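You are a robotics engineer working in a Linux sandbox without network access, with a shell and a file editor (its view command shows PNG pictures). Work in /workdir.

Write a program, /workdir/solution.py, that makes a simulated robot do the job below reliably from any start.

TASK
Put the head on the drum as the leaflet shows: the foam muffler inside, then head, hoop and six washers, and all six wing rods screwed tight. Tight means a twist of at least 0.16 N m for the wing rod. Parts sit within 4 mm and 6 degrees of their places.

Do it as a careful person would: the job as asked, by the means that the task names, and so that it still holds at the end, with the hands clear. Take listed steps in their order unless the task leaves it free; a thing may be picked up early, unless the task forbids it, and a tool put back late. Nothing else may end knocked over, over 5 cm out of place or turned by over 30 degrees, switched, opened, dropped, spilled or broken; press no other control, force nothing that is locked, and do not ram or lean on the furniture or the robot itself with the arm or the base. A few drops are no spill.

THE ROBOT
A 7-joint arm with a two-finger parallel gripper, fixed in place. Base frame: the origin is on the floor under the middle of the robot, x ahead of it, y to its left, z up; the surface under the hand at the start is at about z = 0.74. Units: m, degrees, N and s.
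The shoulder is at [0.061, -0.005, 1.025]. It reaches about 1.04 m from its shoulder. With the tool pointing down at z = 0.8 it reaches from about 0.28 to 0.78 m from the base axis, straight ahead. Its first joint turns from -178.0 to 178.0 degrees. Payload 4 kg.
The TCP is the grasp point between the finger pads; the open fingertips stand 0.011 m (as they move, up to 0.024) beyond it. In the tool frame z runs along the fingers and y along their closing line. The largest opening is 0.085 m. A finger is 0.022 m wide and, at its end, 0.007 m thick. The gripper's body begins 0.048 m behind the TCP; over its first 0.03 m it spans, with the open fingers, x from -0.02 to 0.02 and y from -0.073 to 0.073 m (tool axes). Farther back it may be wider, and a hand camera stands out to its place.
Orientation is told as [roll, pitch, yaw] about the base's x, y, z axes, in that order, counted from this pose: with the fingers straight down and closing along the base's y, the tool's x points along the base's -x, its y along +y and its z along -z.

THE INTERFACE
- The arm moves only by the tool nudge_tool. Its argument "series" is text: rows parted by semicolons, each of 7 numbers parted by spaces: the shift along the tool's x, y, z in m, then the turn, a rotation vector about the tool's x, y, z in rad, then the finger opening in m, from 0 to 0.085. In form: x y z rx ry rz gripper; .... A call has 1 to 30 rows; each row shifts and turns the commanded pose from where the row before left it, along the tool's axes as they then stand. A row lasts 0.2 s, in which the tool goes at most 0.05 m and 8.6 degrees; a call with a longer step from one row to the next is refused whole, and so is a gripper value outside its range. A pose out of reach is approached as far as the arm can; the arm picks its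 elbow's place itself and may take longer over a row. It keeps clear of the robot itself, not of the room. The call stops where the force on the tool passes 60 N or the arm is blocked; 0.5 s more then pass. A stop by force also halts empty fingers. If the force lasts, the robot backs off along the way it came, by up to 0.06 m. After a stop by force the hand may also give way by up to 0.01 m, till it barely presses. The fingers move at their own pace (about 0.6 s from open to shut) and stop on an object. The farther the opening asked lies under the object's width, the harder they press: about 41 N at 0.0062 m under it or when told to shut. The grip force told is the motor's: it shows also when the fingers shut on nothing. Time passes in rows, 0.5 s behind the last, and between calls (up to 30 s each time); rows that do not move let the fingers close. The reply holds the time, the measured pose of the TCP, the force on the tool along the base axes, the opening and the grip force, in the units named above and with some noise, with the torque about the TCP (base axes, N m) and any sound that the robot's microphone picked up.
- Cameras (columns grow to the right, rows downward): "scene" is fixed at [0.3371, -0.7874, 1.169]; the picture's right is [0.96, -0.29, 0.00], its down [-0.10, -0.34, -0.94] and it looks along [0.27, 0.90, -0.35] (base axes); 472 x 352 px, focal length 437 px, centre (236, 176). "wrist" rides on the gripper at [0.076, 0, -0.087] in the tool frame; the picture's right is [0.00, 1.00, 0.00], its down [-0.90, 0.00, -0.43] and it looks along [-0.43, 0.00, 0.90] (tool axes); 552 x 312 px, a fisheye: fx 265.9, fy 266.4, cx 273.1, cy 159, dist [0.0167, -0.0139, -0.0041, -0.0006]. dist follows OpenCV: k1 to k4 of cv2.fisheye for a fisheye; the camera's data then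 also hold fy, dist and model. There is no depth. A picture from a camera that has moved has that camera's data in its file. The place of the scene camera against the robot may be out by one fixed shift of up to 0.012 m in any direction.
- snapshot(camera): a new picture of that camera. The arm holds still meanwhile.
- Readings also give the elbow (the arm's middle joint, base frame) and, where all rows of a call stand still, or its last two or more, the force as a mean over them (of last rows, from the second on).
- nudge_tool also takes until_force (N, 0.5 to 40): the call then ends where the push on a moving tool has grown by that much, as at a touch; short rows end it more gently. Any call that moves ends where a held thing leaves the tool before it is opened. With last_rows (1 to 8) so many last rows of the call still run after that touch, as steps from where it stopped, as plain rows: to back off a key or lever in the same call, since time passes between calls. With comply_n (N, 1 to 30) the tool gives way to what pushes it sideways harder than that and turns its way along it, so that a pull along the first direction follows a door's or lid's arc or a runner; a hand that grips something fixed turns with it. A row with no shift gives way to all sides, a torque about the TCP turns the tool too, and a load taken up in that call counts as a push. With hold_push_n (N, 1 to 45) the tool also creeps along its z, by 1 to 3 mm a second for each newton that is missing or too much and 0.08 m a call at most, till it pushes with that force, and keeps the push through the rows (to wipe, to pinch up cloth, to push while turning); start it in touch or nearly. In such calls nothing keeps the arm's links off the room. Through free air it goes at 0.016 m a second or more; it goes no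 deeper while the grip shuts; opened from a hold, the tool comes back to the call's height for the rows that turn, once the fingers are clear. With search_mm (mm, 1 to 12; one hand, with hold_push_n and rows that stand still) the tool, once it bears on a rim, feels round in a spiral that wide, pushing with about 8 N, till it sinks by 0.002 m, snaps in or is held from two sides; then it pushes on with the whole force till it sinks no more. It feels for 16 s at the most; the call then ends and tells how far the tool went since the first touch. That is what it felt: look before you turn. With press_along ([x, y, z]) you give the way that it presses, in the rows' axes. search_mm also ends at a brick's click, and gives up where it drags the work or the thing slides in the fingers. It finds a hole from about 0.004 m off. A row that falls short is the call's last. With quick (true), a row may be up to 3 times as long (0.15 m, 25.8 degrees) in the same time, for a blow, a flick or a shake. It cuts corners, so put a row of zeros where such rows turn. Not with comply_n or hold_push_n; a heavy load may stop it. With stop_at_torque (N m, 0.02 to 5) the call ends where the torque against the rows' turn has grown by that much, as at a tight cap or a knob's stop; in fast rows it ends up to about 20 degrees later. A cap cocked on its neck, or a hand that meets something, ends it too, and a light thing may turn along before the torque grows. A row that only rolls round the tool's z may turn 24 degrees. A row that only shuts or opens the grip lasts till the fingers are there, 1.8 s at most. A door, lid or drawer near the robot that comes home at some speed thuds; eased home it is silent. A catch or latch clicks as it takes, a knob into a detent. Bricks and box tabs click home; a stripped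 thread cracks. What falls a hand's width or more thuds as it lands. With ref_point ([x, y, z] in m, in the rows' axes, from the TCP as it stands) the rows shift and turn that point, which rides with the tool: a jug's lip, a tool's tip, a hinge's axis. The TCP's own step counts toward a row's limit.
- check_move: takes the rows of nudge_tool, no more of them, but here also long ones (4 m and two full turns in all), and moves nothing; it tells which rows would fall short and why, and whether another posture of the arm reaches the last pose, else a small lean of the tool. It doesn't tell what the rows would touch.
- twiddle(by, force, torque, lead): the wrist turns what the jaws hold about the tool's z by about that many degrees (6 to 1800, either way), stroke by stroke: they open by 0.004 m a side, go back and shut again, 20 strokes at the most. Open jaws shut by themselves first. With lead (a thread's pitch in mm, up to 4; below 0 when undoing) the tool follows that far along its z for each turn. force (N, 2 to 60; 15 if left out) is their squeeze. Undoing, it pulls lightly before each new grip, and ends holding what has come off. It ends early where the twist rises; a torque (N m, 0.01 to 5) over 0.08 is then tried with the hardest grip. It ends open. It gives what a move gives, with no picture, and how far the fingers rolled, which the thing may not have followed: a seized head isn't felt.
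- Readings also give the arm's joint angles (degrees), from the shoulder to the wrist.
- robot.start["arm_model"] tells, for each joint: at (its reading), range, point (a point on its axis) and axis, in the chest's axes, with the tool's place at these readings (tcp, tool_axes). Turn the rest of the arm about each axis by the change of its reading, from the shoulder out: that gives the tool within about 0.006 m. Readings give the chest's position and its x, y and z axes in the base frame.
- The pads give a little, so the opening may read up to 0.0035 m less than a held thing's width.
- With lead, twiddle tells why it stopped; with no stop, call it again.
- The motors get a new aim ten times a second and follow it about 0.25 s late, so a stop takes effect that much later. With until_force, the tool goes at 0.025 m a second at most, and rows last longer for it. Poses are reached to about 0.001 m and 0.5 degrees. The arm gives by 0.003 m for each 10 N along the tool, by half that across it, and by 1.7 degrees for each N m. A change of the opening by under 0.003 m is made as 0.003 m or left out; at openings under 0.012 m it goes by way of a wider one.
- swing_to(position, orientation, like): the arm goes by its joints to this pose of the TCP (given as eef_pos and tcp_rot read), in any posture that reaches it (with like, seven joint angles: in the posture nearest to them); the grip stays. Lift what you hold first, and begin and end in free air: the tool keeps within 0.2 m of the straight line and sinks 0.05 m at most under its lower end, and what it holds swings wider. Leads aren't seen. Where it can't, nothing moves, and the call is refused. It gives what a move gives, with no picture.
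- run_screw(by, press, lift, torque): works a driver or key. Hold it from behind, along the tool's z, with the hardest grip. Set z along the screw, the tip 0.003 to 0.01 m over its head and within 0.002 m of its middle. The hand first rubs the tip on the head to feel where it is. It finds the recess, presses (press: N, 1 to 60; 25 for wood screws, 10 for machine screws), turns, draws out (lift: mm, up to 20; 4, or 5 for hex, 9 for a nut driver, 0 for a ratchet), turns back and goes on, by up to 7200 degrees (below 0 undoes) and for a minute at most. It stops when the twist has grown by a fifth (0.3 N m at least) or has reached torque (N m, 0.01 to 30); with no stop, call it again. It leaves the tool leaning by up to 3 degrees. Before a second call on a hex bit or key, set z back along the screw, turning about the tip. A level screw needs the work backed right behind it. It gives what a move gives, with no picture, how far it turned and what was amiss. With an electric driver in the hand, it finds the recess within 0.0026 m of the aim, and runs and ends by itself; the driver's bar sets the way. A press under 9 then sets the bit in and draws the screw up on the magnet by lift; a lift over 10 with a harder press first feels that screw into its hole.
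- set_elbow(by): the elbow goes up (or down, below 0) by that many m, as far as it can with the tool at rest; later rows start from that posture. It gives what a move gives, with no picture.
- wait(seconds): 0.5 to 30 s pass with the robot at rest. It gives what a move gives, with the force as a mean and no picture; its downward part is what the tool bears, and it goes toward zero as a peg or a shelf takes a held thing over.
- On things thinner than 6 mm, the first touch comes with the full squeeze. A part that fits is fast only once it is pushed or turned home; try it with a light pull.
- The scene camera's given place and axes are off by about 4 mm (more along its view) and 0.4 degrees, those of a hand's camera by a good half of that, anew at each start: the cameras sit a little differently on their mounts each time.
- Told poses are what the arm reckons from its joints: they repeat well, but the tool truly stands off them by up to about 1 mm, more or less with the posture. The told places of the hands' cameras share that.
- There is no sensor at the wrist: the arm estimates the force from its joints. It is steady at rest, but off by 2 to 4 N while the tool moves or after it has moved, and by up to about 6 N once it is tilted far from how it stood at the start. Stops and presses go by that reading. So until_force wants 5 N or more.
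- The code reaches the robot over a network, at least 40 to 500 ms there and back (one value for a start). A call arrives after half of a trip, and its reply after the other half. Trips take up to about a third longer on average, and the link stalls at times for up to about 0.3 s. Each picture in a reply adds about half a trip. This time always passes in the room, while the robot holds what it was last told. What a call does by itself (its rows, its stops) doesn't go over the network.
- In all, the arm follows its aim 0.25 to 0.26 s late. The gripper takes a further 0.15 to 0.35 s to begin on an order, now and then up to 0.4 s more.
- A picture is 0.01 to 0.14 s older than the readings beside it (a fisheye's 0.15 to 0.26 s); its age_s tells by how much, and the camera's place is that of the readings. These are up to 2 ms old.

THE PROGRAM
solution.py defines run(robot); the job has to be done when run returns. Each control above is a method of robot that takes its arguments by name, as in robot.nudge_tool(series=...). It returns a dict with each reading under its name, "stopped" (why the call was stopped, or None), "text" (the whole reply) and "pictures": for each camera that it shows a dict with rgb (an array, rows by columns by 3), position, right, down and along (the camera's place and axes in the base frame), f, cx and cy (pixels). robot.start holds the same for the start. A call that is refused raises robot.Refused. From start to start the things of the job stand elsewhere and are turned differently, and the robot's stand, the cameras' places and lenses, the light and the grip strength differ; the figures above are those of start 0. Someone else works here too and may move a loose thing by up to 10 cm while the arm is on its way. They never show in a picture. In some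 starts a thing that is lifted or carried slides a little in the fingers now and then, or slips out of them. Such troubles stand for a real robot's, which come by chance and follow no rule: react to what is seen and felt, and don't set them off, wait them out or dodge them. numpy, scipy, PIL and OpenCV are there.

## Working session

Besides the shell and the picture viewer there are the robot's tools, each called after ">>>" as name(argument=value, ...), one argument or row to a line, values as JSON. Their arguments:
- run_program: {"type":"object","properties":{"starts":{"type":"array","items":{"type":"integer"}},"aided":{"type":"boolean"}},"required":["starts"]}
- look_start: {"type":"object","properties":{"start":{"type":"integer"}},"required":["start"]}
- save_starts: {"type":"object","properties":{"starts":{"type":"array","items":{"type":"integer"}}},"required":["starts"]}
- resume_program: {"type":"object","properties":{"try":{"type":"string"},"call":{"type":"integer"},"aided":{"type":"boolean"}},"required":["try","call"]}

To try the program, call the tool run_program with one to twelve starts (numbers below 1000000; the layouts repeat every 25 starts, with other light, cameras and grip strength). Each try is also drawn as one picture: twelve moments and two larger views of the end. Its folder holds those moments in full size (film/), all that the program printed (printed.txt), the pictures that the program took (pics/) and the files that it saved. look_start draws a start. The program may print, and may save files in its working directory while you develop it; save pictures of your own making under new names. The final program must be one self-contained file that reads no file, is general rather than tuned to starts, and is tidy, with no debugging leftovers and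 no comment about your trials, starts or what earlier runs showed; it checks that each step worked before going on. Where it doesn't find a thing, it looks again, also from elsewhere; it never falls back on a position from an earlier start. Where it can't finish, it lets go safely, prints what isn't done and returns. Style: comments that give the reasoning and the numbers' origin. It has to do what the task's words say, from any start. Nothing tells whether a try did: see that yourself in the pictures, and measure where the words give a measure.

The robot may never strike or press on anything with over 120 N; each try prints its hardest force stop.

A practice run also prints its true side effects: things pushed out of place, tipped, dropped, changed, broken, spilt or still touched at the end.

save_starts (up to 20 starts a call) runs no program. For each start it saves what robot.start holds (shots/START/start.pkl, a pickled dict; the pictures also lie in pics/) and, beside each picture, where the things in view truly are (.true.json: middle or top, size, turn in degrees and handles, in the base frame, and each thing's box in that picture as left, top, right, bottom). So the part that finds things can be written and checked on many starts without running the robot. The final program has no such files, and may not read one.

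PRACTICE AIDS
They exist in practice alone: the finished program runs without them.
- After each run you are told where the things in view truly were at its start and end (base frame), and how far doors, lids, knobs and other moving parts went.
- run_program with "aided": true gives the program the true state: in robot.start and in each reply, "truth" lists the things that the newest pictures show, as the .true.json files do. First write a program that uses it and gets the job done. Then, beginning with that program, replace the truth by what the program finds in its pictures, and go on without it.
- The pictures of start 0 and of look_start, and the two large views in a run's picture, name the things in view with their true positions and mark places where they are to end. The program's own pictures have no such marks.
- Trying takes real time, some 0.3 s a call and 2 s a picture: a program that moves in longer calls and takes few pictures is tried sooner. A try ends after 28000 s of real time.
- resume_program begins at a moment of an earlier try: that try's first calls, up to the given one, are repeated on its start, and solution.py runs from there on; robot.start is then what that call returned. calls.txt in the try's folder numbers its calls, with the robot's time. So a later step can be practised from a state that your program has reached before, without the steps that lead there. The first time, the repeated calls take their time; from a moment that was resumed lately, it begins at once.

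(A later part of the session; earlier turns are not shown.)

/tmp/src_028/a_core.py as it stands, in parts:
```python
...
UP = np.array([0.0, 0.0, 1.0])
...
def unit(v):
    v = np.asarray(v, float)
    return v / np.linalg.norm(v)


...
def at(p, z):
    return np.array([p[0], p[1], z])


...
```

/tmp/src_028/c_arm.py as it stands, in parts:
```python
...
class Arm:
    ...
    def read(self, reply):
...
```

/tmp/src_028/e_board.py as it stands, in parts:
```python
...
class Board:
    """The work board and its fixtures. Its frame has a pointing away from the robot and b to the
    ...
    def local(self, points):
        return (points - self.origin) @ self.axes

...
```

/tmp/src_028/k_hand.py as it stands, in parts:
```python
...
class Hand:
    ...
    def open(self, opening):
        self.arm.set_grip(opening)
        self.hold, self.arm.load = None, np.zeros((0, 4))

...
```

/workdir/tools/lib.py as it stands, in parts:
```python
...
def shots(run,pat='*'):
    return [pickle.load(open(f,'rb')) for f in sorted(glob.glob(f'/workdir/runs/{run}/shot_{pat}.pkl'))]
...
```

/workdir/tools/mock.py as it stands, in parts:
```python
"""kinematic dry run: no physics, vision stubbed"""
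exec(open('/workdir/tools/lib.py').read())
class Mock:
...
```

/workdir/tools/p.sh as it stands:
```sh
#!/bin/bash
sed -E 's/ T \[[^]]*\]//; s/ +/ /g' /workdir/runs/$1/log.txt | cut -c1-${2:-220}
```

```bash
cd /workdir && tools/p.sh 028_start182 130 | grep -v "rows\|probe\|shut\|lifted\|down floor\|hover\|in hand\|aligned" | sed -n '/standing the rods/,/drawing/p' | awk '/^survey/{n++} n>=1 && n<=3' | head -50; for s in 179 185 189; do tools/p.sh 028_start$s 170 | grep -B7 "MISHAP the fingers missed a thing" | grep -v "rows\|REJ"; done
```

```text
survey shot 75 t 681.2 cpu 63
 rod [-144 168 790] hole 0 tilt 0 m 130 s 0.75 err [-0.5 -0.4 -0.5] tilt 0 yaw 0
 rod [-143 216 790] hole 1 tilt 0 m 171 s 0.74 err [-0.4 -0. -0.5] tilt 0 yaw 2
 rod [-143 263 790] hole 2 tilt 0 m 175 s 0.76 err [-0.1 -0. -0.5] tilt 0 yaw 0
 rod [-144 357 790] hole 4 tilt 0 m 138 s 0.61 err [ 0. 0.2 -0.5] tilt 0 yaw 1
 rod [-143 404 790] hole 5 tilt 0 m 167 s 0.78 err [-0.7 -0.1 -0.5] tilt 0 yaw 1
 rod [-154 303 792] hole None tilt 24 m 121 s 0.43 err [-9.9 -5.6 1.5] tilt 0 yaw 3
 REJ [-143 311 790] hole 3 tilt 0 m 123 s 0.49 err [ 0.9 2.2 -0.5] tilt 0 yaw -4
study shot 78 t 695.7 cpu 67
 rod [-143 263 790] hole 2 tilt 0 m 179 s 0.80 err [-0.3 0.3 -0.5] tilt 0 yaw 0
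 rod [-143 357 790] hole 4 tilt 0 m 141 s 0.58 err [ 0.6 0. -0.5] tilt 0 yaw 1
 REJ [-153 292 824] hole None tilt 125 m 166 s 0.35 err [ -9. -16.4 34. ] tilt 0 yaw -7
 REJ [-129 311 796] hole None tilt 40 m 150 s 0.34 err [15.7 2.1 5.7] tilt 0 yaw 10
 REJ [-154 294 826] hole None tilt 130 m 166 s 0.37 err [ -9.6 -15.1 36.4] tilt 0 yaw -7
 REJ [-154 293 825] hole None tilt 127 m 166 s 0.35 err [-10. -15.5 34.7] tilt 0 yaw -9
survey shot 89 t 748.6 cpu 72
 rod [-144 216 790] hole 1 tilt 0 m 179 s 0.76 err [-1.2 -0.1 -0.5] tilt 0 yaw 2
 rod [-144 262 790] hole 2 tilt 0 m 147 s 0.76 err [-0.5 -0.4 -0.5] tilt 0 yaw 0
 rod [-145 357 790] hole 4 tilt 0 m 173 s 0.79 err [-1.1 0.2 -0.5] tilt 0 yaw 1
 rod [-144 403 790] hole 5 tilt 0 m 97 s 0.75 err [-1.1 -0.6 -0.5] tilt 0 yaw 0
 rod [-159 161 793] hole None tilt 37 m 148 s 0.42 err [-15. -7.8 3. ] tilt 0 yaw -6
 rod [-157 307 794] hole None tilt 28 m 107 s 0.45 err [-13. -1.9 3.8] tilt 0 yaw 3
 REJ [-143 169 790] hole 0 tilt 0 m 132 s 0.43 err [ 0.3 0.5 -0.5] tilt 0 yaw 10
 REJ [-143 311 790] hole 3 tilt 0 m 64 s 0.52 err [ 0.9 2.5 -0.5] tilt 0 yaw -1
study shot 92 t 764.4 cpu 81
 REJ [-144 169 790] hole 0 tilt 0 m 132 s 0.53 err [-0. -0.1 -0.5] tilt 0 yaw 1
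 REJ [-143 216 790] hole 1 tilt 0 m 105 s 0.52 err [ 0.1 0.6 -0.5] tilt 0 yaw -4
 REJ [-128 216 798] hole None tilt 42 m 135 s 0.51 err [15.3 0.5 8.3] tilt 0 yaw 2
 REJ [-129 170 794] hole None tilt 37 m 147 s 0.36 err [14.8 1.5 4.1] tilt 0 yaw -4
 REJ [-129 167 795] hole None tilt 40 m 148 s 0.37 err [15.1 -1.7 5.5] tilt 0 yaw -6
 REJ [-130 168 793] hole None tilt 34 m 148 s 0.41 err [13.6 -0.6 2.9] tilt 0 yaw -5
 REJ [-125 215 821] hole None tilt 121 m 128 s 0.35 err [18.1 -1.3 31.3] tilt 0 yaw 14
 REJ [-130 168 794] hole None tilt 35 m 149 s 0.40 err [13.5 -1.1 4.4] tilt 0 yaw -4
 REJ [-131 216 798] hole None tilt 34 m 136 s 0.49 err [12. 0. 7.7] tilt 0 yaw 1
 REJ [-124 215 822] hole None tilt 121 m 106 s 0.37 err [18.5 -0.8 31.7] tilt 0 yaw 7
 REJ [-126 167 795] hole None tilt 43 m 143 s 0.37 err [17.3 -2.1 5.1] tilt 0 yaw -7
 REJ [-128 167 794] hole None tilt 40 m 146 s 0.37 err [15.9 -1.8 4.2] tilt 0 yaw -6
study shot 95 t 783.3 cpu 86
 rod [-143 263 790] hole 2 tilt 0 m 180 s 0.70 err [-0.1 0.2 -0.5] tilt 0 yaw 0
 rod [-143 357 790] hole 4 tilt 0 m 143 s 0.64 err [ 0.5 -0.1 -0.5] tilt 0 yaw 1
 REJ [-143 311 790] hole 3 tilt 0 m 134 s 0.41 err [ 1. 2.6 -0.5] tilt 0 yaw -1
 REJ [-154 293 823] hole None tilt 124 m 171 s 0.38 err [ -9.7 -16. 33.5] tilt 0 yaw -8
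 REJ [-154 293 824] hole None tilt 125 m 171 s 0.38 err [ -9.7 -15.9 33.8] tilt 0 yaw -8
 REJ [-154 293 826] hole None tilt 129 m 171 s 0.38 err [ -9.6 -15.4 35.8] tilt 0 yaw -5
 REJ [-154 292 822] hole None tilt 121 m 167 s 0.37 err [ -9.4 -16.7 32.2] tilt 0 yaw -7
survey shot 106 t 835.8 cpu 93
 rod [-143 262 790] hole 2 tilt 0 m 149 s 0.81 err [-0.6 -0.4 -0.5] tilt 0 yaw 1
 rod [-144 357 790] hole 4 tilt 0 m 175 s 0.73 err [-1. 0.3 -0.5] tilt 0 yaw 1
 rod [-144 403 790] hole 5 tilt 0 m 107 s 0.77 err [-1.1 -0.5 -0.5] tilt 0 yaw 0
 rod [-142 191 805] hole None tilt 68 m 176 s 0.34 err [ 1.3 22.1 14.7] tilt 0 yaw 19
 rod [-167 461 748] hole None tilt 84 m 409 s 0.65 err [-1.4 -0.3 0.7] tilt 81 yaw 0
PLAN w 0.0045 lean 20 theta 75 cam -1.0 way [0. 0. 1.] inner [ 0.0382 -0. 0.0142] hole None heading -97 cpu 38
 down floor 0.0017 off [-0.0004 -0.0003 -0.0012] | p [0.4767 0.4239 0.7678] err [0. 0. 0.] F [ 0.7 0.9 -0.9] op 0.0151 0.0 q [ 47 50 16 92 -50 37 -24] t 335.1 STOP stoppe
 shut | p [0.4773 0.4243 0.771 ] err [0.6 0.4 1.6] F [0.7 0.8 1.4] op 0.0 22.0 q [ 48 49 16 92 -50 37 -24] t 337.0 
MISHAP the fingers missed a thing t 339.8
study shot 40 t 385.7 cpu 37
 rod [-227 458 749] hole None tilt 93 m 240 s 0.52 err [ 0.4 -1.1 2.8] tilt 90 yaw -0
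 rod [-258 371 754] hole None tilt 107 m 159 s 0.80 err [1.1 0.9 6.6] tilt 96 yaw 2
PLAN w 0.032 lean 14 theta 90 cam -1.0 way [ 0.2 -0. 1. ] inner [ 0.0055 -0. 0.0215] hole 4 heading -15 cpu 39
 down floor 0.0000 off [0.0005 0.0004 0.0017] | p [0.4436 0.442 0.7705] err [0. 0. 0.] F [-0.5 0. 4.2] op 0.04 0.1 q [ 35 62 -20 61 8 68 24] t 398.8 STOP stopped in row 9
 shut | p [0.4436 0.442 0.7708] err [ 0. 0. -0.6] F [-0.3 0. 1.7] op 0.0 32.4 q [ 35 62 -20 61 8 68 24] t 401.6 
MISHAP the fingers missed a thing t 405.0
PLAN w 0.0045 lean 26 theta 75 cam -1.0 way [0. 0. 1.] inner [ 0.0362 -0. 0.0142] hole None heading -73 cpu 68
 down floor 0.0015 off [-0.0008 0.0004 -0.0009] | p [0.4701 0.2352 0.7688] err [0. 0. 0.] F [-1.1 -1. 1.5] op 0.0152 0.1 q [ 51 42 31 129 -123 25 -23] t 477.4 STOP stoppe
 shut | p [0.4705 0.2351 0.7699] err [ 0.4 -0.1 -0.3] F [-1.2 -0.5 0.4] op 0.0 32.9 q [ 51 42 31 129 -122 25 -23] t 479.5 
MISHAP the fingers missed a thing t 482.3
```

```bash
cd /workdir && cat > /tmp/v.py <<'E'
import re,pickle,glob,numpy as np
exec(open('/workdir/tools/lib.py').read())
for st in (175,176,177,179,180,181,182,184,185,186,188,189):
    run='028_start%d'%st
    L=[re.sub(' +',' ',l) for l in open(f'/workdir/runs/{run}/log.txt').read().split('\n')]
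    for i,l in enumerate(L):
        if 'hover' in l:
            plan=[x for x in L[:i] if x.startswith('PLAN')][-1].split()
            k=int(plan[plan.index('hole')+1])
            j=i+2; pr=[]
            while 'probe' in L[j]: pr.append(round(float(L[j].split('short ')[1].split()[0])*1000)); j+=1
            m=re.search(r'shot (\d+) true-model (\[.*\]) tilt (\d+)',L[i+1]); n=int(m.group(1))
            ok=None
            for nn in range(n+1,n+8):
                s=shots(run,'%03d'%nn)[0]; h=Board(*s['board']).rack_holes[k]
                t=[t for t in s['truth'] if 'rod' in t['name'] and np.linalg.norm(np.array(t['centre'])-h)<.06]
                if any(np.linalg.norm(np.array(x['centre'])-h)<.005 and x['tilt']<3 for x in t): ok=True; break
            if not ok or len(pr)>1 or int(m.group(3))>4:
                print(st,n,'w',plan[2],'th',plan[6],'cam',plan[8],'x',plan[plan.index('inner')+1:plan.index('inner')+3],'share',l.split()[2],'hole',l.split('hole ')[1][:4],m.group(2),'tilt',m.group(3),pr,'' if ok else 'NOT IN')
E
python3 /tmp/v.py; grep -c hover runs/028*/log.txt | awk -F: '{s+=$2} END{print s}'
```

```text
175 60 w 0.032 th 60 cam 0.9 x ['[-0.0056', '-0.'] share 0.58 hole 0.67 [-1.2 1.4 0.3] tilt 2 [15, 0] 
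176 47 w 0.032 th 75 cam 1.0 x ['[-0.0055', '0.'] share 0.54 hole 0.00 [-1. 0.4 -0.9] tilt 2 [17, 17, 0] 
176 62 w 0.032 th 75 cam 1.0 x ['[-0.0055', '0.'] share 0.66 hole 1.00 [-1.9 0.6 -0.4] tilt 3 [16, 17, 16, 16, 16, 15, 15, 15, 0] NOT IN
176 73 w 0.032 th 90 cam -1.0 x ['[-0.0025', '0.'] share 0.85 hole 0.22 [-0.6 0.7 -1.3] tilt 3 [16, 16, 16, 16, 16, 16, 15, 15, 14, 0] NOT IN
176 143 w 0.032 th 60 cam 0.9 x ['[-0.0076', '-0.'] share 0.69 hole 0.11 [-0.6 0.1 -1.4] tilt 3 [17, 17, 17, 17, 0] 
177 44 w 0.032 th 75 cam 1.0 x ['[-0.0055', '-0.'] share 0.42 hole 0.56 [-1.7 0.7 0.5] tilt 3 [16, 15, 0] 
177 55 w 0.032 th 75 cam 1.0 x ['[-0.0055', '0.'] share 0.34 hole 0.56 [-1.1 0.2 -0.4] tilt 1 [16, 0] 
177 63 w 0.032 th 75 cam 1.0 x ['[-0.0055', '0.'] share 0.35 hole 0.44 [ 0.5 1.1 -2.2] tilt 3 [15, 17, 18, 18, 18, 18, 0] 
179 48 w 0.032 th 75 cam 1.0 x ['[-0.0075', '0.'] share 0.46 hole 0.56 [ 1.7 -0. 0.6] tilt 2 [15, 0] 
180 53 w 0.032 th 75 cam 1.0 x ['[-0.0075', '-0.'] share 0.41 hole 0.00 [-2.2 -0.4 0.1] tilt 3 [16, 16, 16, 16, 15, 15, 15, 15, 14, 0] NOT IN
180 63 w 0.032 th 60 cam 0.9 x ['[-0.0076', '0.'] share 0.44 hole 1.00 [-0.6 -0. -0.9] tilt 0 [16, 16, 14, 16, 14, 16, 16, 16, 16, 16, 1] 
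180 67 w 0.032 th 45 cam 0.7 x ['[-0.0076', '0.'] share 0.66 hole 1.00 [ 2.1 0.7 -0.3] tilt 5 [16, 0] 
180 71 w 0.032 th 75 cam 1.0 x ['[-0.0055', '0.'] share 0.34 hole 0.44 [-1.2 -0.9 -0.5] tilt 3 [16, 16, 16, 16, 16, 16, 16, 16, 15, -1] NOT IN
181 35 w 0.032 th 60 cam 0.9 x ['[-0.0076', '0.'] share 0.34 hole 1.00 [-0.5 0.5 1.1] tilt 5 [15, 0] 
181 39 w 0.032 th 60 cam 0.9 x ['[-0.0076', '0.'] share 0.52 hole 0.44 [ 4.1 -8.3 2. ] tilt 12 [13, 14, -1] NOT IN
182 52 w 0.032 th 60 cam 0.9 x ['[-0.0076', '-0.'] share 0.83 hole 1.00 [ 0.2 0.2 -0.5] tilt 3 [16, 0] 
182 56 w 0.032 th 60 cam 0.9 x ['[-0.0076', '-0.'] share 0.54 hole 0.89 [-0.7 0.6 -1.5] tilt 4 [17, 0] 
182 60 w 0.032 th 45 cam 0.7 x ['[-0.0076', '-0.'] share 0.65 hole 0.22 [ 0.9 -0.8 0.6] tilt 1 [16, 16, 16, 16, -1] 
184 41 w 0.032 th 90 cam -1.0 x ['[', '0.0095'] share 0.49 hole 0.70 [ 2.5 -0.9 0.1] tilt 3 [15, 15, 15, 0] 
184 48 w 0.032 th 75 cam 1.0 x ['[-0.0055', '-0.'] share 0.44 hole 0.44 [0.2 2. 0.2] tilt 6 [16, 16, 16, 16, 16, 16, 16, 16, 16, 16, 16] NOT IN
184 52 w 0.032 th 60 cam 0.9 x ['[-0.0056', '-0.'] share 0.42 hole 1.00 [-1.4 1.3 1.4] tilt 4 [14, 0] 
184 63 w 0.032 th 75 cam 1.0 x ['[-0.0055', '0.'] share 0.42 hole 0.00 [ 1.4 -0.4 -0.4] tilt 1 [14, 16, 17, 16, 16, 17, 0] 
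184 277 w 0.032 th 75 cam 1.0 x ['[-0.0055', '0.'] share 0.36 hole 0.56 [-0.1 -0.3 1. ] tilt 3 [14, 0] 
185 47 w 0.032 th 75 cam 1.0 x ['[-0.0055', '0.'] share 0.51 hole 0.56 [ 1.3 -1.6 0.5] tilt 3 [16, 16, 16, 0] 
185 51 w 0.032 th 60 cam 0.9 x ['[-0.0076', '-0.'] share 0.69 hole 1.00 [-0.8 -1.6 -0.6] tilt 4 [16, 16, 0] 
185 55 w 0.032 th 90 cam -1.0 x ['[-0.0005', '-0.'] share 0.43 hole 0.78 [ 1.9 -0.1 1.3] tilt 4 [14, 14, 14, 0] 
185 59 w 0.032 th 75 cam 1.0 x ['[-0.0075', '0.'] share 0.58 hole 0.56 [ 0.7 -0.8 -0.1] tilt 1 [15, 0] 
186 42 w 0.032 th 75 cam 1.0 x ['[-0.0055', '0.'] share 0.49 hole 0.33 [ 1. 1.1 -0. ] tilt 5 [15, 1] 
186 52 w 0.032 th 45 cam 0.7 x ['[-0.0096', '-0.'] share 0.65 hole 1.00 [ 0.5 -0.4 2. ] tilt 4 [14, 0] 
189 58 w 0.032 th 45 cam 0.7 x ['[-0.0056', '0.'] share 0.20 hole 1.00 [ 2.7 -0.8 1.3] tilt 8 [14, 14, 15, 15, 14, 15, 15, 14, 14, 14, 15] NOT IN
189 69 w 0.032 th 75 cam 1.0 x ['[-0.0055', '-0.'] share 0.36 hole 0.83 [0.4 0.8 1.2] tilt 3 [14, 14, 14, 14, 14, 14, 0] 
189 73 w 0.032 th 75 cam 1.0 x ['[-0.0055', '-0.'] share 0.47 hole 1.00 [-0.5 -0.3 0.6] tilt 2 [15, 14, 15, 15, 15, 15, 16, 15, 0] 
189 77 w 0.032 th 60 cam 0.9 x ['[-0.0076', '0.'] share 0.78 hole 0.78 [ 0.1 0.8 -0.1] tilt 1 [16, -1] 
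68
```

```bash
cd /workdir && cat > /tmp/v.py <<'E'
import re,pickle,glob,numpy as np
exec(open('/workdir/tools/lib.py').read())
rows=[]
for st in (175,176,177,179,180,181,182,184,185,186,188,189):
    run='028_start%d'%st
    L=[re.sub(' +',' ',l) for l in open(f'/workdir/runs/{run}/log.txt').read().split('\n')]
    for i,l in enumerate(L):
        if 'hover' in l:
            ip=[j for j in range(i) if L[j].startswith('PLAN')][-1]; plan=L[ip].split()
            if plan[2]!='0.032' or int(plan[6])==0: continue
            ist=[j for j in range(ip) if L[j].startswith('study')][-1]
            down=[x for x in L[ip:i] if 'down floor' in x][0]
            p=np.array([float(x) for x in re.search(r'\| p \[(.*?)\]',down).group(1).split()])
            m=re.search(r'shot (\d+) true-model \[(.*)\] tilt (\d+)',L[i+1]); n=int(m.group(1))
            s=shots(run,'%03d'%n)[0]; B=Board(*s['board'])
            c=[]
            for x in L[ist+1:ip]:
                mm=re.match(r' rod \[ ?(.*?)\] hole None tilt (\d+).*err \[(.*)\] tilt (\d+) yaw (-?\d+)',x)
                if mm: c.append((np.linalg.norm(np.array([float(v) for v in mm.group(1).split()])[:2]/1000-B.local(p)[:2]),int(mm.group(2)),int(mm.group(4)),mm.group(3)))
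            _,est,true,err=min(c)
            e=np.array([float(v) for v in m.group(2).split()]); a=unit(at(s['R'][:,2],0))
            j=i+2; pr=[]
            while 'probe' in L[j]: pr.append(L[j]); j+=1
            moved=np.array([float(v) for v in re.search(r'miss \[(.*?)\]',l).group(1).split()])*1000
            off=np.array([float(v) for v in re.search(r'probe \[(.*?)\]',pr[-1]).group(1).split()])
            rows.append((est-true,st,n,plan[6],plan[8],'est',est,'true',true,'ahead %.1f side %.1f z %.1f'%(e@a,e@np.cross(UP,a),e[2]),'tilt',m.group(3),'| went in at ahead %.1f side %.1f'%((moved+off)@a,(moved+off)@np.cross(UP,a)),len(pr)))
for r in sorted(rows): print(*r)
E
python3 /tmp/v.py
```

```text
-4 176 66 45 0.7 est 92 true 96 ahead 0.9 side 0.8 z 0.8 tilt 4 | went in at ahead -0.0 side -0.3 1
-3 176 62 75 1.0 est 93 true 96 ahead -2.0 side 0.1 z -0.4 tilt 3 | went in at ahead -1.1 side -0.7 9
-3 176 143 60 0.9 est 93 true 96 ahead -0.6 side -0.2 z -1.4 tilt 3 | went in at ahead 4.0 side 0.6 5
-3 177 44 75 1.0 est 93 true 96 ahead -1.7 side -0.7 z 0.5 tilt 3 | went in at ahead 3.4 side 2.0 3
-3 180 53 75 1.0 est 93 true 96 ahead -2.2 side 0.2 z 0.1 tilt 3 | went in at ahead -5.1 side 2.5 10
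-3 180 71 75 1.0 est 93 true 96 ahead -1.5 side -0.2 z -0.5 tilt 3 | went in at ahead -5.7 side -0.1 10
-3 188 51 45 0.7 est 93 true 96 ahead -0.1 side -0.4 z -1.4 tilt 2 | went in at ahead 0.5 side 0.0 1
-3 189 58 45 0.7 est 93 true 96 ahead -0.8 side -2.7 z 1.3 tilt 8 | went in at ahead 5.8 side 0.1 11
-2 175 56 45 0.7 est 94 true 96 ahead -1.5 side -0.9 z -0.2 tilt 2 | went in at ahead -0.2 side -0.7 1
-2 182 60 45 0.7 est 94 true 96 ahead -0.5 side -1.1 z 0.6 tilt 1 | went in at ahead 3.5 side -0.8 5
-2 188 59 60 0.9 est 94 true 96 ahead -1.2 side -0.4 z -1.0 tilt 2 | went in at ahead 0.6 side 1.6 1
-1 176 73 90 -1.0 est 98 true 99 ahead -0.8 side 0.5 z -1.3 tilt 3 | went in at ahead -6.4 side -1.3 10
-1 177 55 75 1.0 est 95 true 96 ahead 0.7 side 0.9 z -0.4 tilt 1 | went in at ahead -1.7 side 0.4 2
-1 177 59 45 0.7 est 95 true 96 ahead -0.3 side 0.7 z 1.3 tilt 1 | went in at ahead -0.0 side 1.0 1
-1 180 63 60 0.9 est 95 true 96 ahead -0.6 side 0.2 z -0.9 tilt 0 | went in at ahead 6.2 side 2.3 11
-1 181 39 60 0.9 est 95 true 96 ahead 9.2 side -0.6 z 2.0 tilt 12 | went in at ahead 2.0 side -1.1 3
-1 181 194 30 0.5 est 95 true 96 ahead 0.7 side -0.3 z 0.7 tilt 1 | went in at ahead -1.7 side -0.9 1
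-1 182 48 90 -1.0 est 95 true 96 ahead -0.8 side 0.8 z -1.1 tilt 2 | went in at ahead 0.7 side -1.9 1
-1 185 51 60 0.9 est 95 true 96 ahead -1.0 side 1.5 z -0.6 tilt 4 | went in at ahead 1.5 side -2.6 3
-1 185 59 75 1.0 est 95 true 96 ahead 0.7 side -0.8 z -0.1 tilt 1 | went in at ahead -0.2 side 3.5 2
-1 188 63 75 1.0 est 95 true 96 ahead -0.7 side -0.5 z -1.3 tilt 1 | went in at ahead 0.1 side 1.3 1
0 176 47 75 1.0 est 96 true 96 ahead -1.1 side -0.2 z -0.9 tilt 2 | went in at ahead 1.3 side 2.7 3
0 176 51 75 1.0 est 96 true 96 ahead 0.1 side 0.3 z -2.5 tilt 0 | went in at ahead -1.1 side 2.1 1
0 176 58 45 0.7 est 96 true 96 ahead -0.3 side 0.6 z -1.1 tilt 1 | went in at ahead 0.1 side 0.0 1
0 176 139 30 0.5 est 96 true 96 ahead -0.6 side -0.4 z -0.3 tilt 1 | went in at ahead -0.3 side 0.7 1
0 177 51 60 0.9 est 96 true 96 ahead 0.3 side 0.9 z 0.3 tilt 2 | went in at ahead 0.1 side -0.2 1
0 179 56 75 1.0 est 96 true 96 ahead 0.1 side 0.9 z 1.0 tilt 1 | went in at ahead 0.4 side 0.1 1
0 181 47 60 0.9 est 98 true 98 ahead 0.4 side 0.3 z 0.9 tilt 1 | went in at ahead -0.2 side 0.1 1
0 182 64 75 1.0 est 96 true 96 ahead 0.4 side 0.1 z 0.1 tilt 3 | went in at ahead 0.1 side 0.3 1
0 184 59 60 0.9 est 96 true 96 ahead 2.2 side 0.8 z 0.1 tilt 1 | went in at ahead -0.6 side -0.9 1
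0 184 63 75 1.0 est 96 true 96 ahead 1.5 side -0.0 z -0.4 tilt 1 | went in at ahead 1.4 side 0.5 7
0 186 38 75 1.0 est 96 true 96 ahead 0.0 side -1.3 z -2.0 tilt 1 | went in at ahead -0.6 side 0.7 1
0 188 47 45 0.7 est 96 true 96 ahead 1.3 side -0.8 z -0.1 tilt 1 | went in at ahead -0.6 side 0.4 1
0 189 65 60 0.9 est 96 true 96 ahead -1.5 side 0.5 z 0.0 tilt 1 | went in at ahead 0.8 side 0.7 1
0 189 77 60 0.9 est 96 true 96 ahead -0.3 side 0.7 z -0.1 tilt 1 | went in at ahead -1.5 side 1.0 2
0 189 85 45 0.7 est 96 true 96 ahead 1.0 side 0.1 z 1.3 tilt 2 | went in at ahead -0.1 side -2.0 1
1 175 48 45 0.7 est 97 true 96 ahead -0.2 side 0.1 z -0.7 tilt 2 | went in at ahead -0.2 side -0.6 1
1 177 63 75 1.0 est 97 true 96 ahead -0.1 side 1.2 z -2.2 tilt 3 | went in at ahead 1.9 side -1.5 7
1 179 48 75 1.0 est 97 true 96 ahead 1.5 side 0.8 z 0.6 tilt 2 | went in at ahead -2.1 side -1.1 2
1 179 52 75 1.0 est 97 true 96 ahead 0.2 side -0.2 z -0.6 tilt 2 | went in at ahead 0.5 side 0.9 1
1 179 60 75 1.0 est 97 true 96 ahead 2.0 side -0.2 z 1.4 tilt 1 | went in at ahead 0.5 side -0.7 1
1 179 64 90 -1.0 est 97 true 96 ahead -1.0 side 1.5 z 1.2 tilt 2 | went in at ahead -0.4 side -0.2 1
1 180 213 45 0.7 est 97 true 96 ahead -0.1 side -1.0 z -0.1 tilt 3 | went in at ahead -0.8 side 1.9 1
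1 180 217 60 0.9 est 97 true 96 ahead 0.4 side -0.7 z -0.0 tilt 3 | went in at ahead -0.7 side 1.7 1
1 181 35 60 0.9 est 97 true 96 ahead -0.7 side -0.2 z 1.1 tilt 5 | went in at ahead -1.5 side 0.6 2
1 184 41 90 -1.0 est 97 true 96 ahead 2.6 side 0.5 z 0.1 tilt 3 | went in at ahead -2.2 side 0.4 4
1 186 52 45 0.7 est 97 true 96 ahead 0.6 side -0.3 z 2.0 tilt 4 | went in at ahead -1.4 side 1.5 2
1 188 55 45 0.7 est 97 true 96 ahead 0.9 side -0.4 z -3.9 tilt 0 | went in at ahead 0.7 side -0.0 1
1 189 69 75 1.0 est 97 true 96 ahead -0.1 side 0.9 z 1.2 tilt 3 | went in at ahead 0.5 side -1.8 7
1 189 73 75 1.0 est 97 true 96 ahead -0.3 side -0.5 z 0.6 tilt 2 | went in at ahead -0.7 side 0.2 9
1 189 81 90 -1.0 est 97 true 96 ahead 0.8 side 0.0 z 1.5 tilt 1 | went in at ahead -2.6 side -0.1 1
2 175 60 60 0.9 est 98 true 96 ahead 1.8 side 0.3 z 0.3 tilt 2 | went in at ahead -1.5 side -1.1 2
2 181 43 75 1.0 est 98 true 96 ahead 0.4 side -0.3 z 1.6 tilt 3 | went in at ahead -0.3 side -0.4 1
2 182 52 60 0.9 est 98 true 96 ahead 0.1 side -0.3 z -0.5 tilt 3 | went in at ahead -1.7 side -0.2 2
2 182 56 60 0.9 est 98 true 96 ahead 0.9 side 0.3 z -1.5 tilt 4 | went in at ahead -1.8 side -2.3 2
2 184 48 75 1.0 est 98 true 96 ahead 2.0 side -0.2 z 0.2 tilt 6 | went in at ahead 7.2 side -2.1 11
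2 184 52 60 0.9 est 98 true 96 ahead 1.8 side 0.6 z 1.4 tilt 4 | went in at ahead -2.7 side -0.3 2
2 184 277 75 1.0 est 98 true 96 ahead 0.1 side -0.3 z 1.0 tilt 3 | went in at ahead -2.4 side 0.0 2
2 185 47 75 1.0 est 98 true 96 ahead 2.1 side -0.2 z 0.5 tilt 3 | went in at ahead -3.6 side -1.2 4
2 186 42 75 1.0 est 98 true 96 ahead 0.3 side 1.5 z -0.0 tilt 5 | went in at ahead -1.4 side 0.7 2
2 186 56 45 0.7 est 98 true 96 ahead 0.9 side -0.4 z -4.5 tilt 1 | went in at ahead 1.1 side -0.2 1
3 180 67 45 0.7 est 99 true 96 ahead 2.1 side 0.7 z -0.3 tilt 5 | went in at ahead -3.1 side -0.7 2
3 185 55 90 -1.0 est 99 true 96 ahead 1.9 side -0.1 z 1.3 tilt 4 | went in at ahead -4.3 side -0.2 4
```

```bash
cd /workdir && sed -n '/^def fit/,/^def [a-eg-z]/p' src/f_fit.py; grep -n "def tool" -A12 src/a_core.py; grep -n "def frame" -A6 src/a_core.py;  grep -n "def tip_reach" -A6 src/a_core.py; grep -n "racked_rod\|seen_hole\|rods_in\|\.study\|survey(" src/*.py; cat tools/mk.sh exp/k1.py
```

```text
def fit(views, shape, p, R, play, spans=(5, 3, 2, 2)):
    """Pulls a shape's outline onto the edges in the pictures, searching so many pixels to either side in
    each round. The paint tells which edge is meant, but misplaces it by a pixel, so the narrow rounds do
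    without. `play` is how far the guess may be out along and about the base axes (m, degrees; 0 holds it).
    Gives the pose and the share of the visible outline that lies on an edge."""
    scale = np.r_[play[:3], np.radians(play[3:])]
    x, share = np.zeros(6), 0.0

    def pose(x):
        return p + x[:3] * scale[:3], Rotation.from_rotvec(x[3:] * scale[3:]).as_matrix() @ R

    for span in spans:
        here, axes = pose(x)
        slopes, misses, clear = [], [], []
        for view in views:
            points, normals = outline(view, shape, here, axes)
            if not len(points):
                continue
            arms = points @ axes.T
            pixels = view.project(here + arms)
            miss, clearness = edges_near(view, shape.paint if span > 2 else None, pixels, normals, span)
            push = np.stack([((view.project(here + arms + 1e-4 * e) - pixels) * normals).sum(1) / 1e-4
                             for e in np.eye(3)], 1)
            slopes.append(np.hstack([push, np.cross(arms, push)]) * scale)
            misses.append(miss)
            clear.append(clearness)
        if sum(map(len, misses)) < 8:
            return p, R, 0.0
        J, miss, clear = np.vstack(slopes), np.concatenate(misses), np.concatenate(clear)
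        step = np.zeros(6)
        for width in span * np.array([2.0, 0.8, 0.5, 0.35, 0.3]):
            # Neighbouring points err together, so each counts as if it were a few pixels unsure.
            weight = 0.3 * clear / (1 + ((miss - J @ step) / width) ** 2) ** 2
            step = np.linalg.solve(J.T @ (J * weight[:, None]) + np.eye(6), J.T @ (weight * miss) - x)
        x = x + step
        share = np.mean(clear * (np.abs(miss - J @ step) < 1))
    return (*pose(x), share)


def seek(views, paint, marks, guess, reach, yaws, lifts):
64:def tool(yaw, lean=0.0, roll=0.0):
65-    """Tool axes: the fingers lean from straight down toward the heading yaw, and the
66-    camera (at roll 0) is behind them, looking that way too."""
67-    return turn(UP, yaw) @ turn([0, 1, 0], -lean) @ DOWN @ turn(UP, roll)
68-
69-
70-def frame(z, y):
71-    """Axes with the given z, and a y as near as can be to the given one."""
72-    z = unit(z)
73-    x = unit(np.cross(y, z))
74-    return np.column_stack([x, np.cross(z, x), z])
75-
76-
70:def frame(z, y):
71-    """Axes with the given z, and a y as near as can be to the given one."""
72-    z = unit(z)
73-    x = unit(np.cross(y, z))
74-    return np.column_stack([x, np.cross(z, x), z])
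75-
76-
77:def tip_reach(opening):
78-    """How far the fingertips stand beyond the TCP. They swing on parallel links, 57.5 mm long,
79-    which gives the stated 11 mm when open and 24 mm when shut."""
80-    return np.sqrt(0.0575 ** 2 - (opening / 2 - 0.0055) ** 2) - 0.033
81-
82-
83-class Kinematics:
src/g_rods.py:95:def seen_hole(view, hole):
src/g_rods.py:105:def racked_rod(views, evidence, board, k):
src/g_rods.py:111:    if not near or any(seen_hole(views[i], hole) is not None for i in near):
src/g_rods.py:133:            rod = racked_rod(views, evidence, board, k)
src/h_things.py:176:    pairs += [(hole, seen_hole(view, hole), 1) for view in views for hole in board.rack_holes]
src/j_bench.py:204:    def rods_in(self, views, corner, far_corner, least):
src/j_bench.py:218:        self.muffler = find_muffler(self.survey(), self.board, (-0.36, -0.4), (0.0, 0.4))
src/j_bench.py:220:    def survey(self, wide=False):
src/j_bench.py:226:        self.rods = self.rods_in(views, *corners, 250)
src/j_bench.py:237:        found = self.rods_in(views, (a - 0.075, b - 0.075), (a + 0.075, b + 0.075), least)
src/l_rack.py:107:                rod = bench.study(rod.p + 0.012 * rod.axis, 300 if force else 375)
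src/l_rack.py:123:            bench.survey()
src/l_rack.py:125:                bench.survey(wide=True)
src/n_fasten.py:138:                rod = racked_rod([view], [rod_evidence(view)], bench.board, old.hole)
#!/bin/bash
cd /workdir; cat src/*.py exp/hooks.py exp/$1.py > solution.py; python3 -m py_compile solution.py
def run(robot):
    import traceback; LIMIT[0]=700
    b=Bench(robot); hand=Hand(b); racking=Racking(hand); big=BigParts(hand,racking); arm=b.arm
    def step(n): LOG('=====',n,'t',b.arm.reply['clock'],'cpu %.0f'%_t.process_time())
    def elbow(by):
        t=arm.reply['clock']; q=arm.q; p=arm.p
        try: arm.read(robot.set_elbow(by=by)); LOG('elbow',by,q.round(),arm.q.round(),'dt %.1f'%(arm.reply['clock']-t),((arm.p-p)*1000).round(1),arm.reply['elbow'],arm.reply['text'][:150] if by==.3 else '')
        except robot.Refused as e: LOG('refused',by,e)
    try:
        layout=LAYOUT(robot); LOG('layout',layout); rng=np.random.default_rng(layout)
        b.find_the_board(); b.calibrate()
        step('head'); big.head_on()
        step('draw'); big.draw_drum(); b.measure_lugs()
        step('hoop'); big.hoop_on()
        for i in range(2):
            step('spoil'); p,R=b.hoop; b.hoop=None
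            hold=ranked(hoop_holds(p,R,FILM_TOP),b.solids(),arm,-.001)[2*i]; hand.grip(hold)
            out=unit(at(hold.p-p,0)); Rt=turn(np.cross(UP,-out),5); ang=rng.uniform(-9,9)
            d=-out*rng.uniform(.004,.012) if i==0 else np.zeros(3)
            P,Q=hold.tool_pose(p+UP*.009,Rt@R); arm.move(P,Q,step=.003,twist=1)
            P,Q=hold.tool_pose(p+UP*.009+d,turn(UP,ang)@Rt@R); arm.move(P,Q,step=.003,twist=1); LOG('spoilt by',d,ang); hand.let_go(.02); b.hoop=p,R
            step('hoop again'); big.hoop_on()
        step('DONE')
    except Exception: LOG(traceback.format_exc()); step('FAILED')
```

```bash
cd /workdir && sed -n '1,/def hoop_on/p' src/m_parts.py; sed -n '/def drum_back/,$p' src/m_parts.py
```

```text
# ---------------------------------------------------------------------------- muffler, head and hoop

class BigParts:
    """Each step looks at its part, ends if that is in place, and else moves it and looks again."""

    def __init__(self, hand, racking):
        self.hand, self.racking, self.bench, self.arm = hand, racking, hand.bench, hand.arm
        self.home = None        # where the drum stood before it was drawn nearer

    def off_centre(self, p):
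        return at(p - self.bench.shell[0], 0)

    def muffler_in(self):
        bench = self.bench
        guess = bench.muffler and bench.muffler[0]
        for _ in range(10):
            with self.hand.mending():
                bench.locate_shell()
                bench.locate_muffler(guess)
                p, R = bench.muffler
                # The ring leaves it 2.5 mm all round; standing on the ring, it would lean by 6 degrees.
                if np.linalg.norm(self.off_centre(p)) < 0.0035 and angle(R[:, 2], UP) < 4 \
                        and p[2] < SHELL_FLOOR + 0.034:
                    return
                guess = p
                guess = self.move_muffler(p, R)
            guess = self.hand.whereabouts(guess)
        raise Failed("the muffler is not in its ring")

    def move_muffler(self, p, R):
        """Stands the muffler in its ring or, if no hold allows that, puts it on the table; tells where."""
        bench, arm = self.bench, self.arm
        bench.muffler = None
        solids = bench.solids()
        if angle(R[:, 2], UP) < 5:
            R = np.eye(3)
        holds = ranked(muffler_holds(p, R), solids, arm, 0.002)
        # Each place is 2 or 3 mm too low, so that the muffler surely touches.
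        upright = [frame(end * UP, heading(yaw)) for end in (1, -1) for yaw in range(0, 360, 15)]
        level = turn_onto(R[:, 2], at(R[:, 2], 0) + 1e-6) @ R
        places = bench.free_places(0.07)
        in_ring = [(0, at(bench.shell[0], SHELL_FLOOR + 0.0275), axes) for axes in upright]
        standing = [(cost, at(place, TABLE + 0.028), axes) for cost, place in places for axes in upright[::2]]
        lying = [(cost, at(place, TABLE + 0.026), turn(UP, bearing(place) + yaw - bearing(level[:, 2])) @ level)
                 for cost, place in places for yaw in (60, 120, 240, 300)]
        for poses in (in_ring, standing, lying):
            for hold in holds[:48]:
                k = best_placing(hold, poses, solids, arm, 0.004)
                if k is not None:
                    LOG('PLAN muffler', 'ring' if poses is in_ring else 'stand' if poses is standing else 'lay', 'lean %.0f' % angle(hold.R[:, 2], -UP), hold.width)
                    self.hand.take(hold)
                    self.hand.lay_down(poses[k][1:])
                    return poses[k][1]
        raise Failed("the muffler can't be got at")

    def head_on(self):
        bench, guess = self.bench, self.bench.head[0]
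        for _ in range(8):
            with self.hand.mending():
                p, R = bench.head = bench.locate(HEAD, guess)
                guess = p
                if np.linalg.norm(self.off_centre(p)) < 0.15:
                    bench.locate_shell()
                off = np.linalg.norm(self.off_centre(p))
                if off < 0.003 and p[2] < FILM_TOP + 0.003 and angle(R[:, 2], UP) < 2:
                    return
                if off < 0.05:
                    self.shove_head(p)
                elif self.move_head(p, R):
                    guess = at(bench.shell[0], FILM_TOP)
                else:
                    self.racking.run(force=True)      # rods may lie where the hand has to go
            guess = self.hand.whereabouts(guess)
        raise Failed("the head is not on the shell")

    def move_head(self, p, R):
        """Hooks the far side of the head's ring over the shell's rim, with the finger under its near side
        between two lugs, and draws that finger out. False if the head can't be got at."""
        bench, arm, hand = self.bench, self.arm, self.hand
        head, bench.head = bench.head, None
        solids = bench.solids()
        for hold in ranked(head_holds(p, R), solids, arm, -0.001)[:10]:
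            poses = []
            for gap, aside in product(range(30, 360, 60), (-13, 0, 13)):
                ahead = bench.shell[1] @ heading(gap + aside)
                swing = angle(ahead, at(hold.R[:, 2], 0))       # a wide one would make the wrist turn the head over
                if swing < 50:
                    poses.append((0.3 * swing + 0.5 * abs(aside), at(bench.shell[0], FILM_TOP + 0.013) + 0.003 * ahead,
                                  turn(np.cross(UP, ahead), 7) @ frame(UP, np.cross(UP, ahead))))
            k = best_placing(hold, poses, solids, arm, -0.006)
            if k is not None:
                break
        else:
            bench.head = head
            return False
        LOG('PLAN head az %.0f dip %.0f to %.0f' % (bearing(hold.R[:, 2]) - bench.board.yaw, 90 - angle(hold.R[:, 2], -UP), bearing(poses[k][2][:, 0]) - bench.board.yaw))
        hand.take(hold, lift=0.13)
        p, R = hold.tool_pose(*poses[k][1:])
        arm.move(arm.aim_p, turn_onto(hold.R[:, 2], at(hold.R[:, 2], 0)) @ hold.R, twist=4)
        bench.go(p + UP * 0.03, R)
        hand.check()
        back = -unit(at(R[:, 2], 0))
        arm.follow([(p, R), (p + 0.003 * back, R)], step=0.004)
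        ST(arm, 'head down')
        arm.set_grip(0.026)
        arm.shift(-R[:, 2] * 0.03, step=0.004)
        hand.let_go(0.026, unit(UP + 0.4 * back))
        return True

    def shove_head(self, p):
        """Pushes a head that lies on the rim toward the middle, with both fingertips, till it drops on."""
        bench, arm = self.bench, self.arm
        inward = -unit(self.off_centre(p))
        arm.grip = 0.04
        for lean in (0, 15, 30):
            for side in (0, 180):
                R = turn(np.cross(p, UP), lean) @ tool(bearing(inward) + side)
                tip = at(bench.shell[0], 0.8215 + 0.011 * np.sin(np.radians(lean))) - 0.115 * inward
                end = tip - R[:, 2] * tip_reach(arm.grip)
                start = end - inward * (np.linalg.norm(self.off_centre(p)) + 0.012)
                if arm.reaches(start + UP * 0.04, R):
                    bench.go(start + UP * 0.04, R)
                    arm.move(start, step=0.005, until_force=6)
                    arm.move(end, step=0.002, until_force=5)
                    ST(arm, 'shoved')
                    arm.follow([(arm.aim_p - 0.004 * inward, R), (arm.aim_p - 0.004 * inward + UP * 0.05, R)], step=0.01)
                    return
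        raise Failed("the head's edge is out of reach")

    def hoop_on(self):
    def drum_back(self):
        bench = self.bench
        for _ in range(4):
            bench.locate_drum()
            if np.linalg.norm(self.off_centre(self.home)) < 0.015:
                return
            self.push_drum_to(self.home)
        raise Failed("the drum is not back in its place")

    def push_drum_to(self, place):
        """Pushes the drum from inside the hoop's far wall, so that it trails straight behind the fingers."""
        bench, arm = self.bench, self.arm
        ahead = unit(self.off_centre(place))
        arm.set_grip(0)
        for lean, side in product((10, 15, 20, 25, 30), (90, -90)):
            R = tool(bearing(ahead), lean, side)
            # The shut fingertips are 14 mm thick, and go 3 mm over the film.
            tip = UP * (FILM_TOP + 0.003 + 0.007 * np.sin(np.radians(lean))) - R[:, 2] * tip_reach(0)
            start, end = at(bench.shell[0], 0) + 0.085 * ahead + tip, at(place, 0) + 0.099 * ahead + tip
            if arm.reaches(end + UP * 0.05, R) and arm.reaches(end, R):
                bench.go(start + UP * 0.04, R)
                arm.move(start, step=0.005, until_force=6)
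                arm.move(end, step=0.008)
                ST(arm, 'pushed')
                arm.follow([(end - 0.012 * ahead, R), (end - 0.012 * ahead + UP * 0.07, R)], step=0.012)
                return
```

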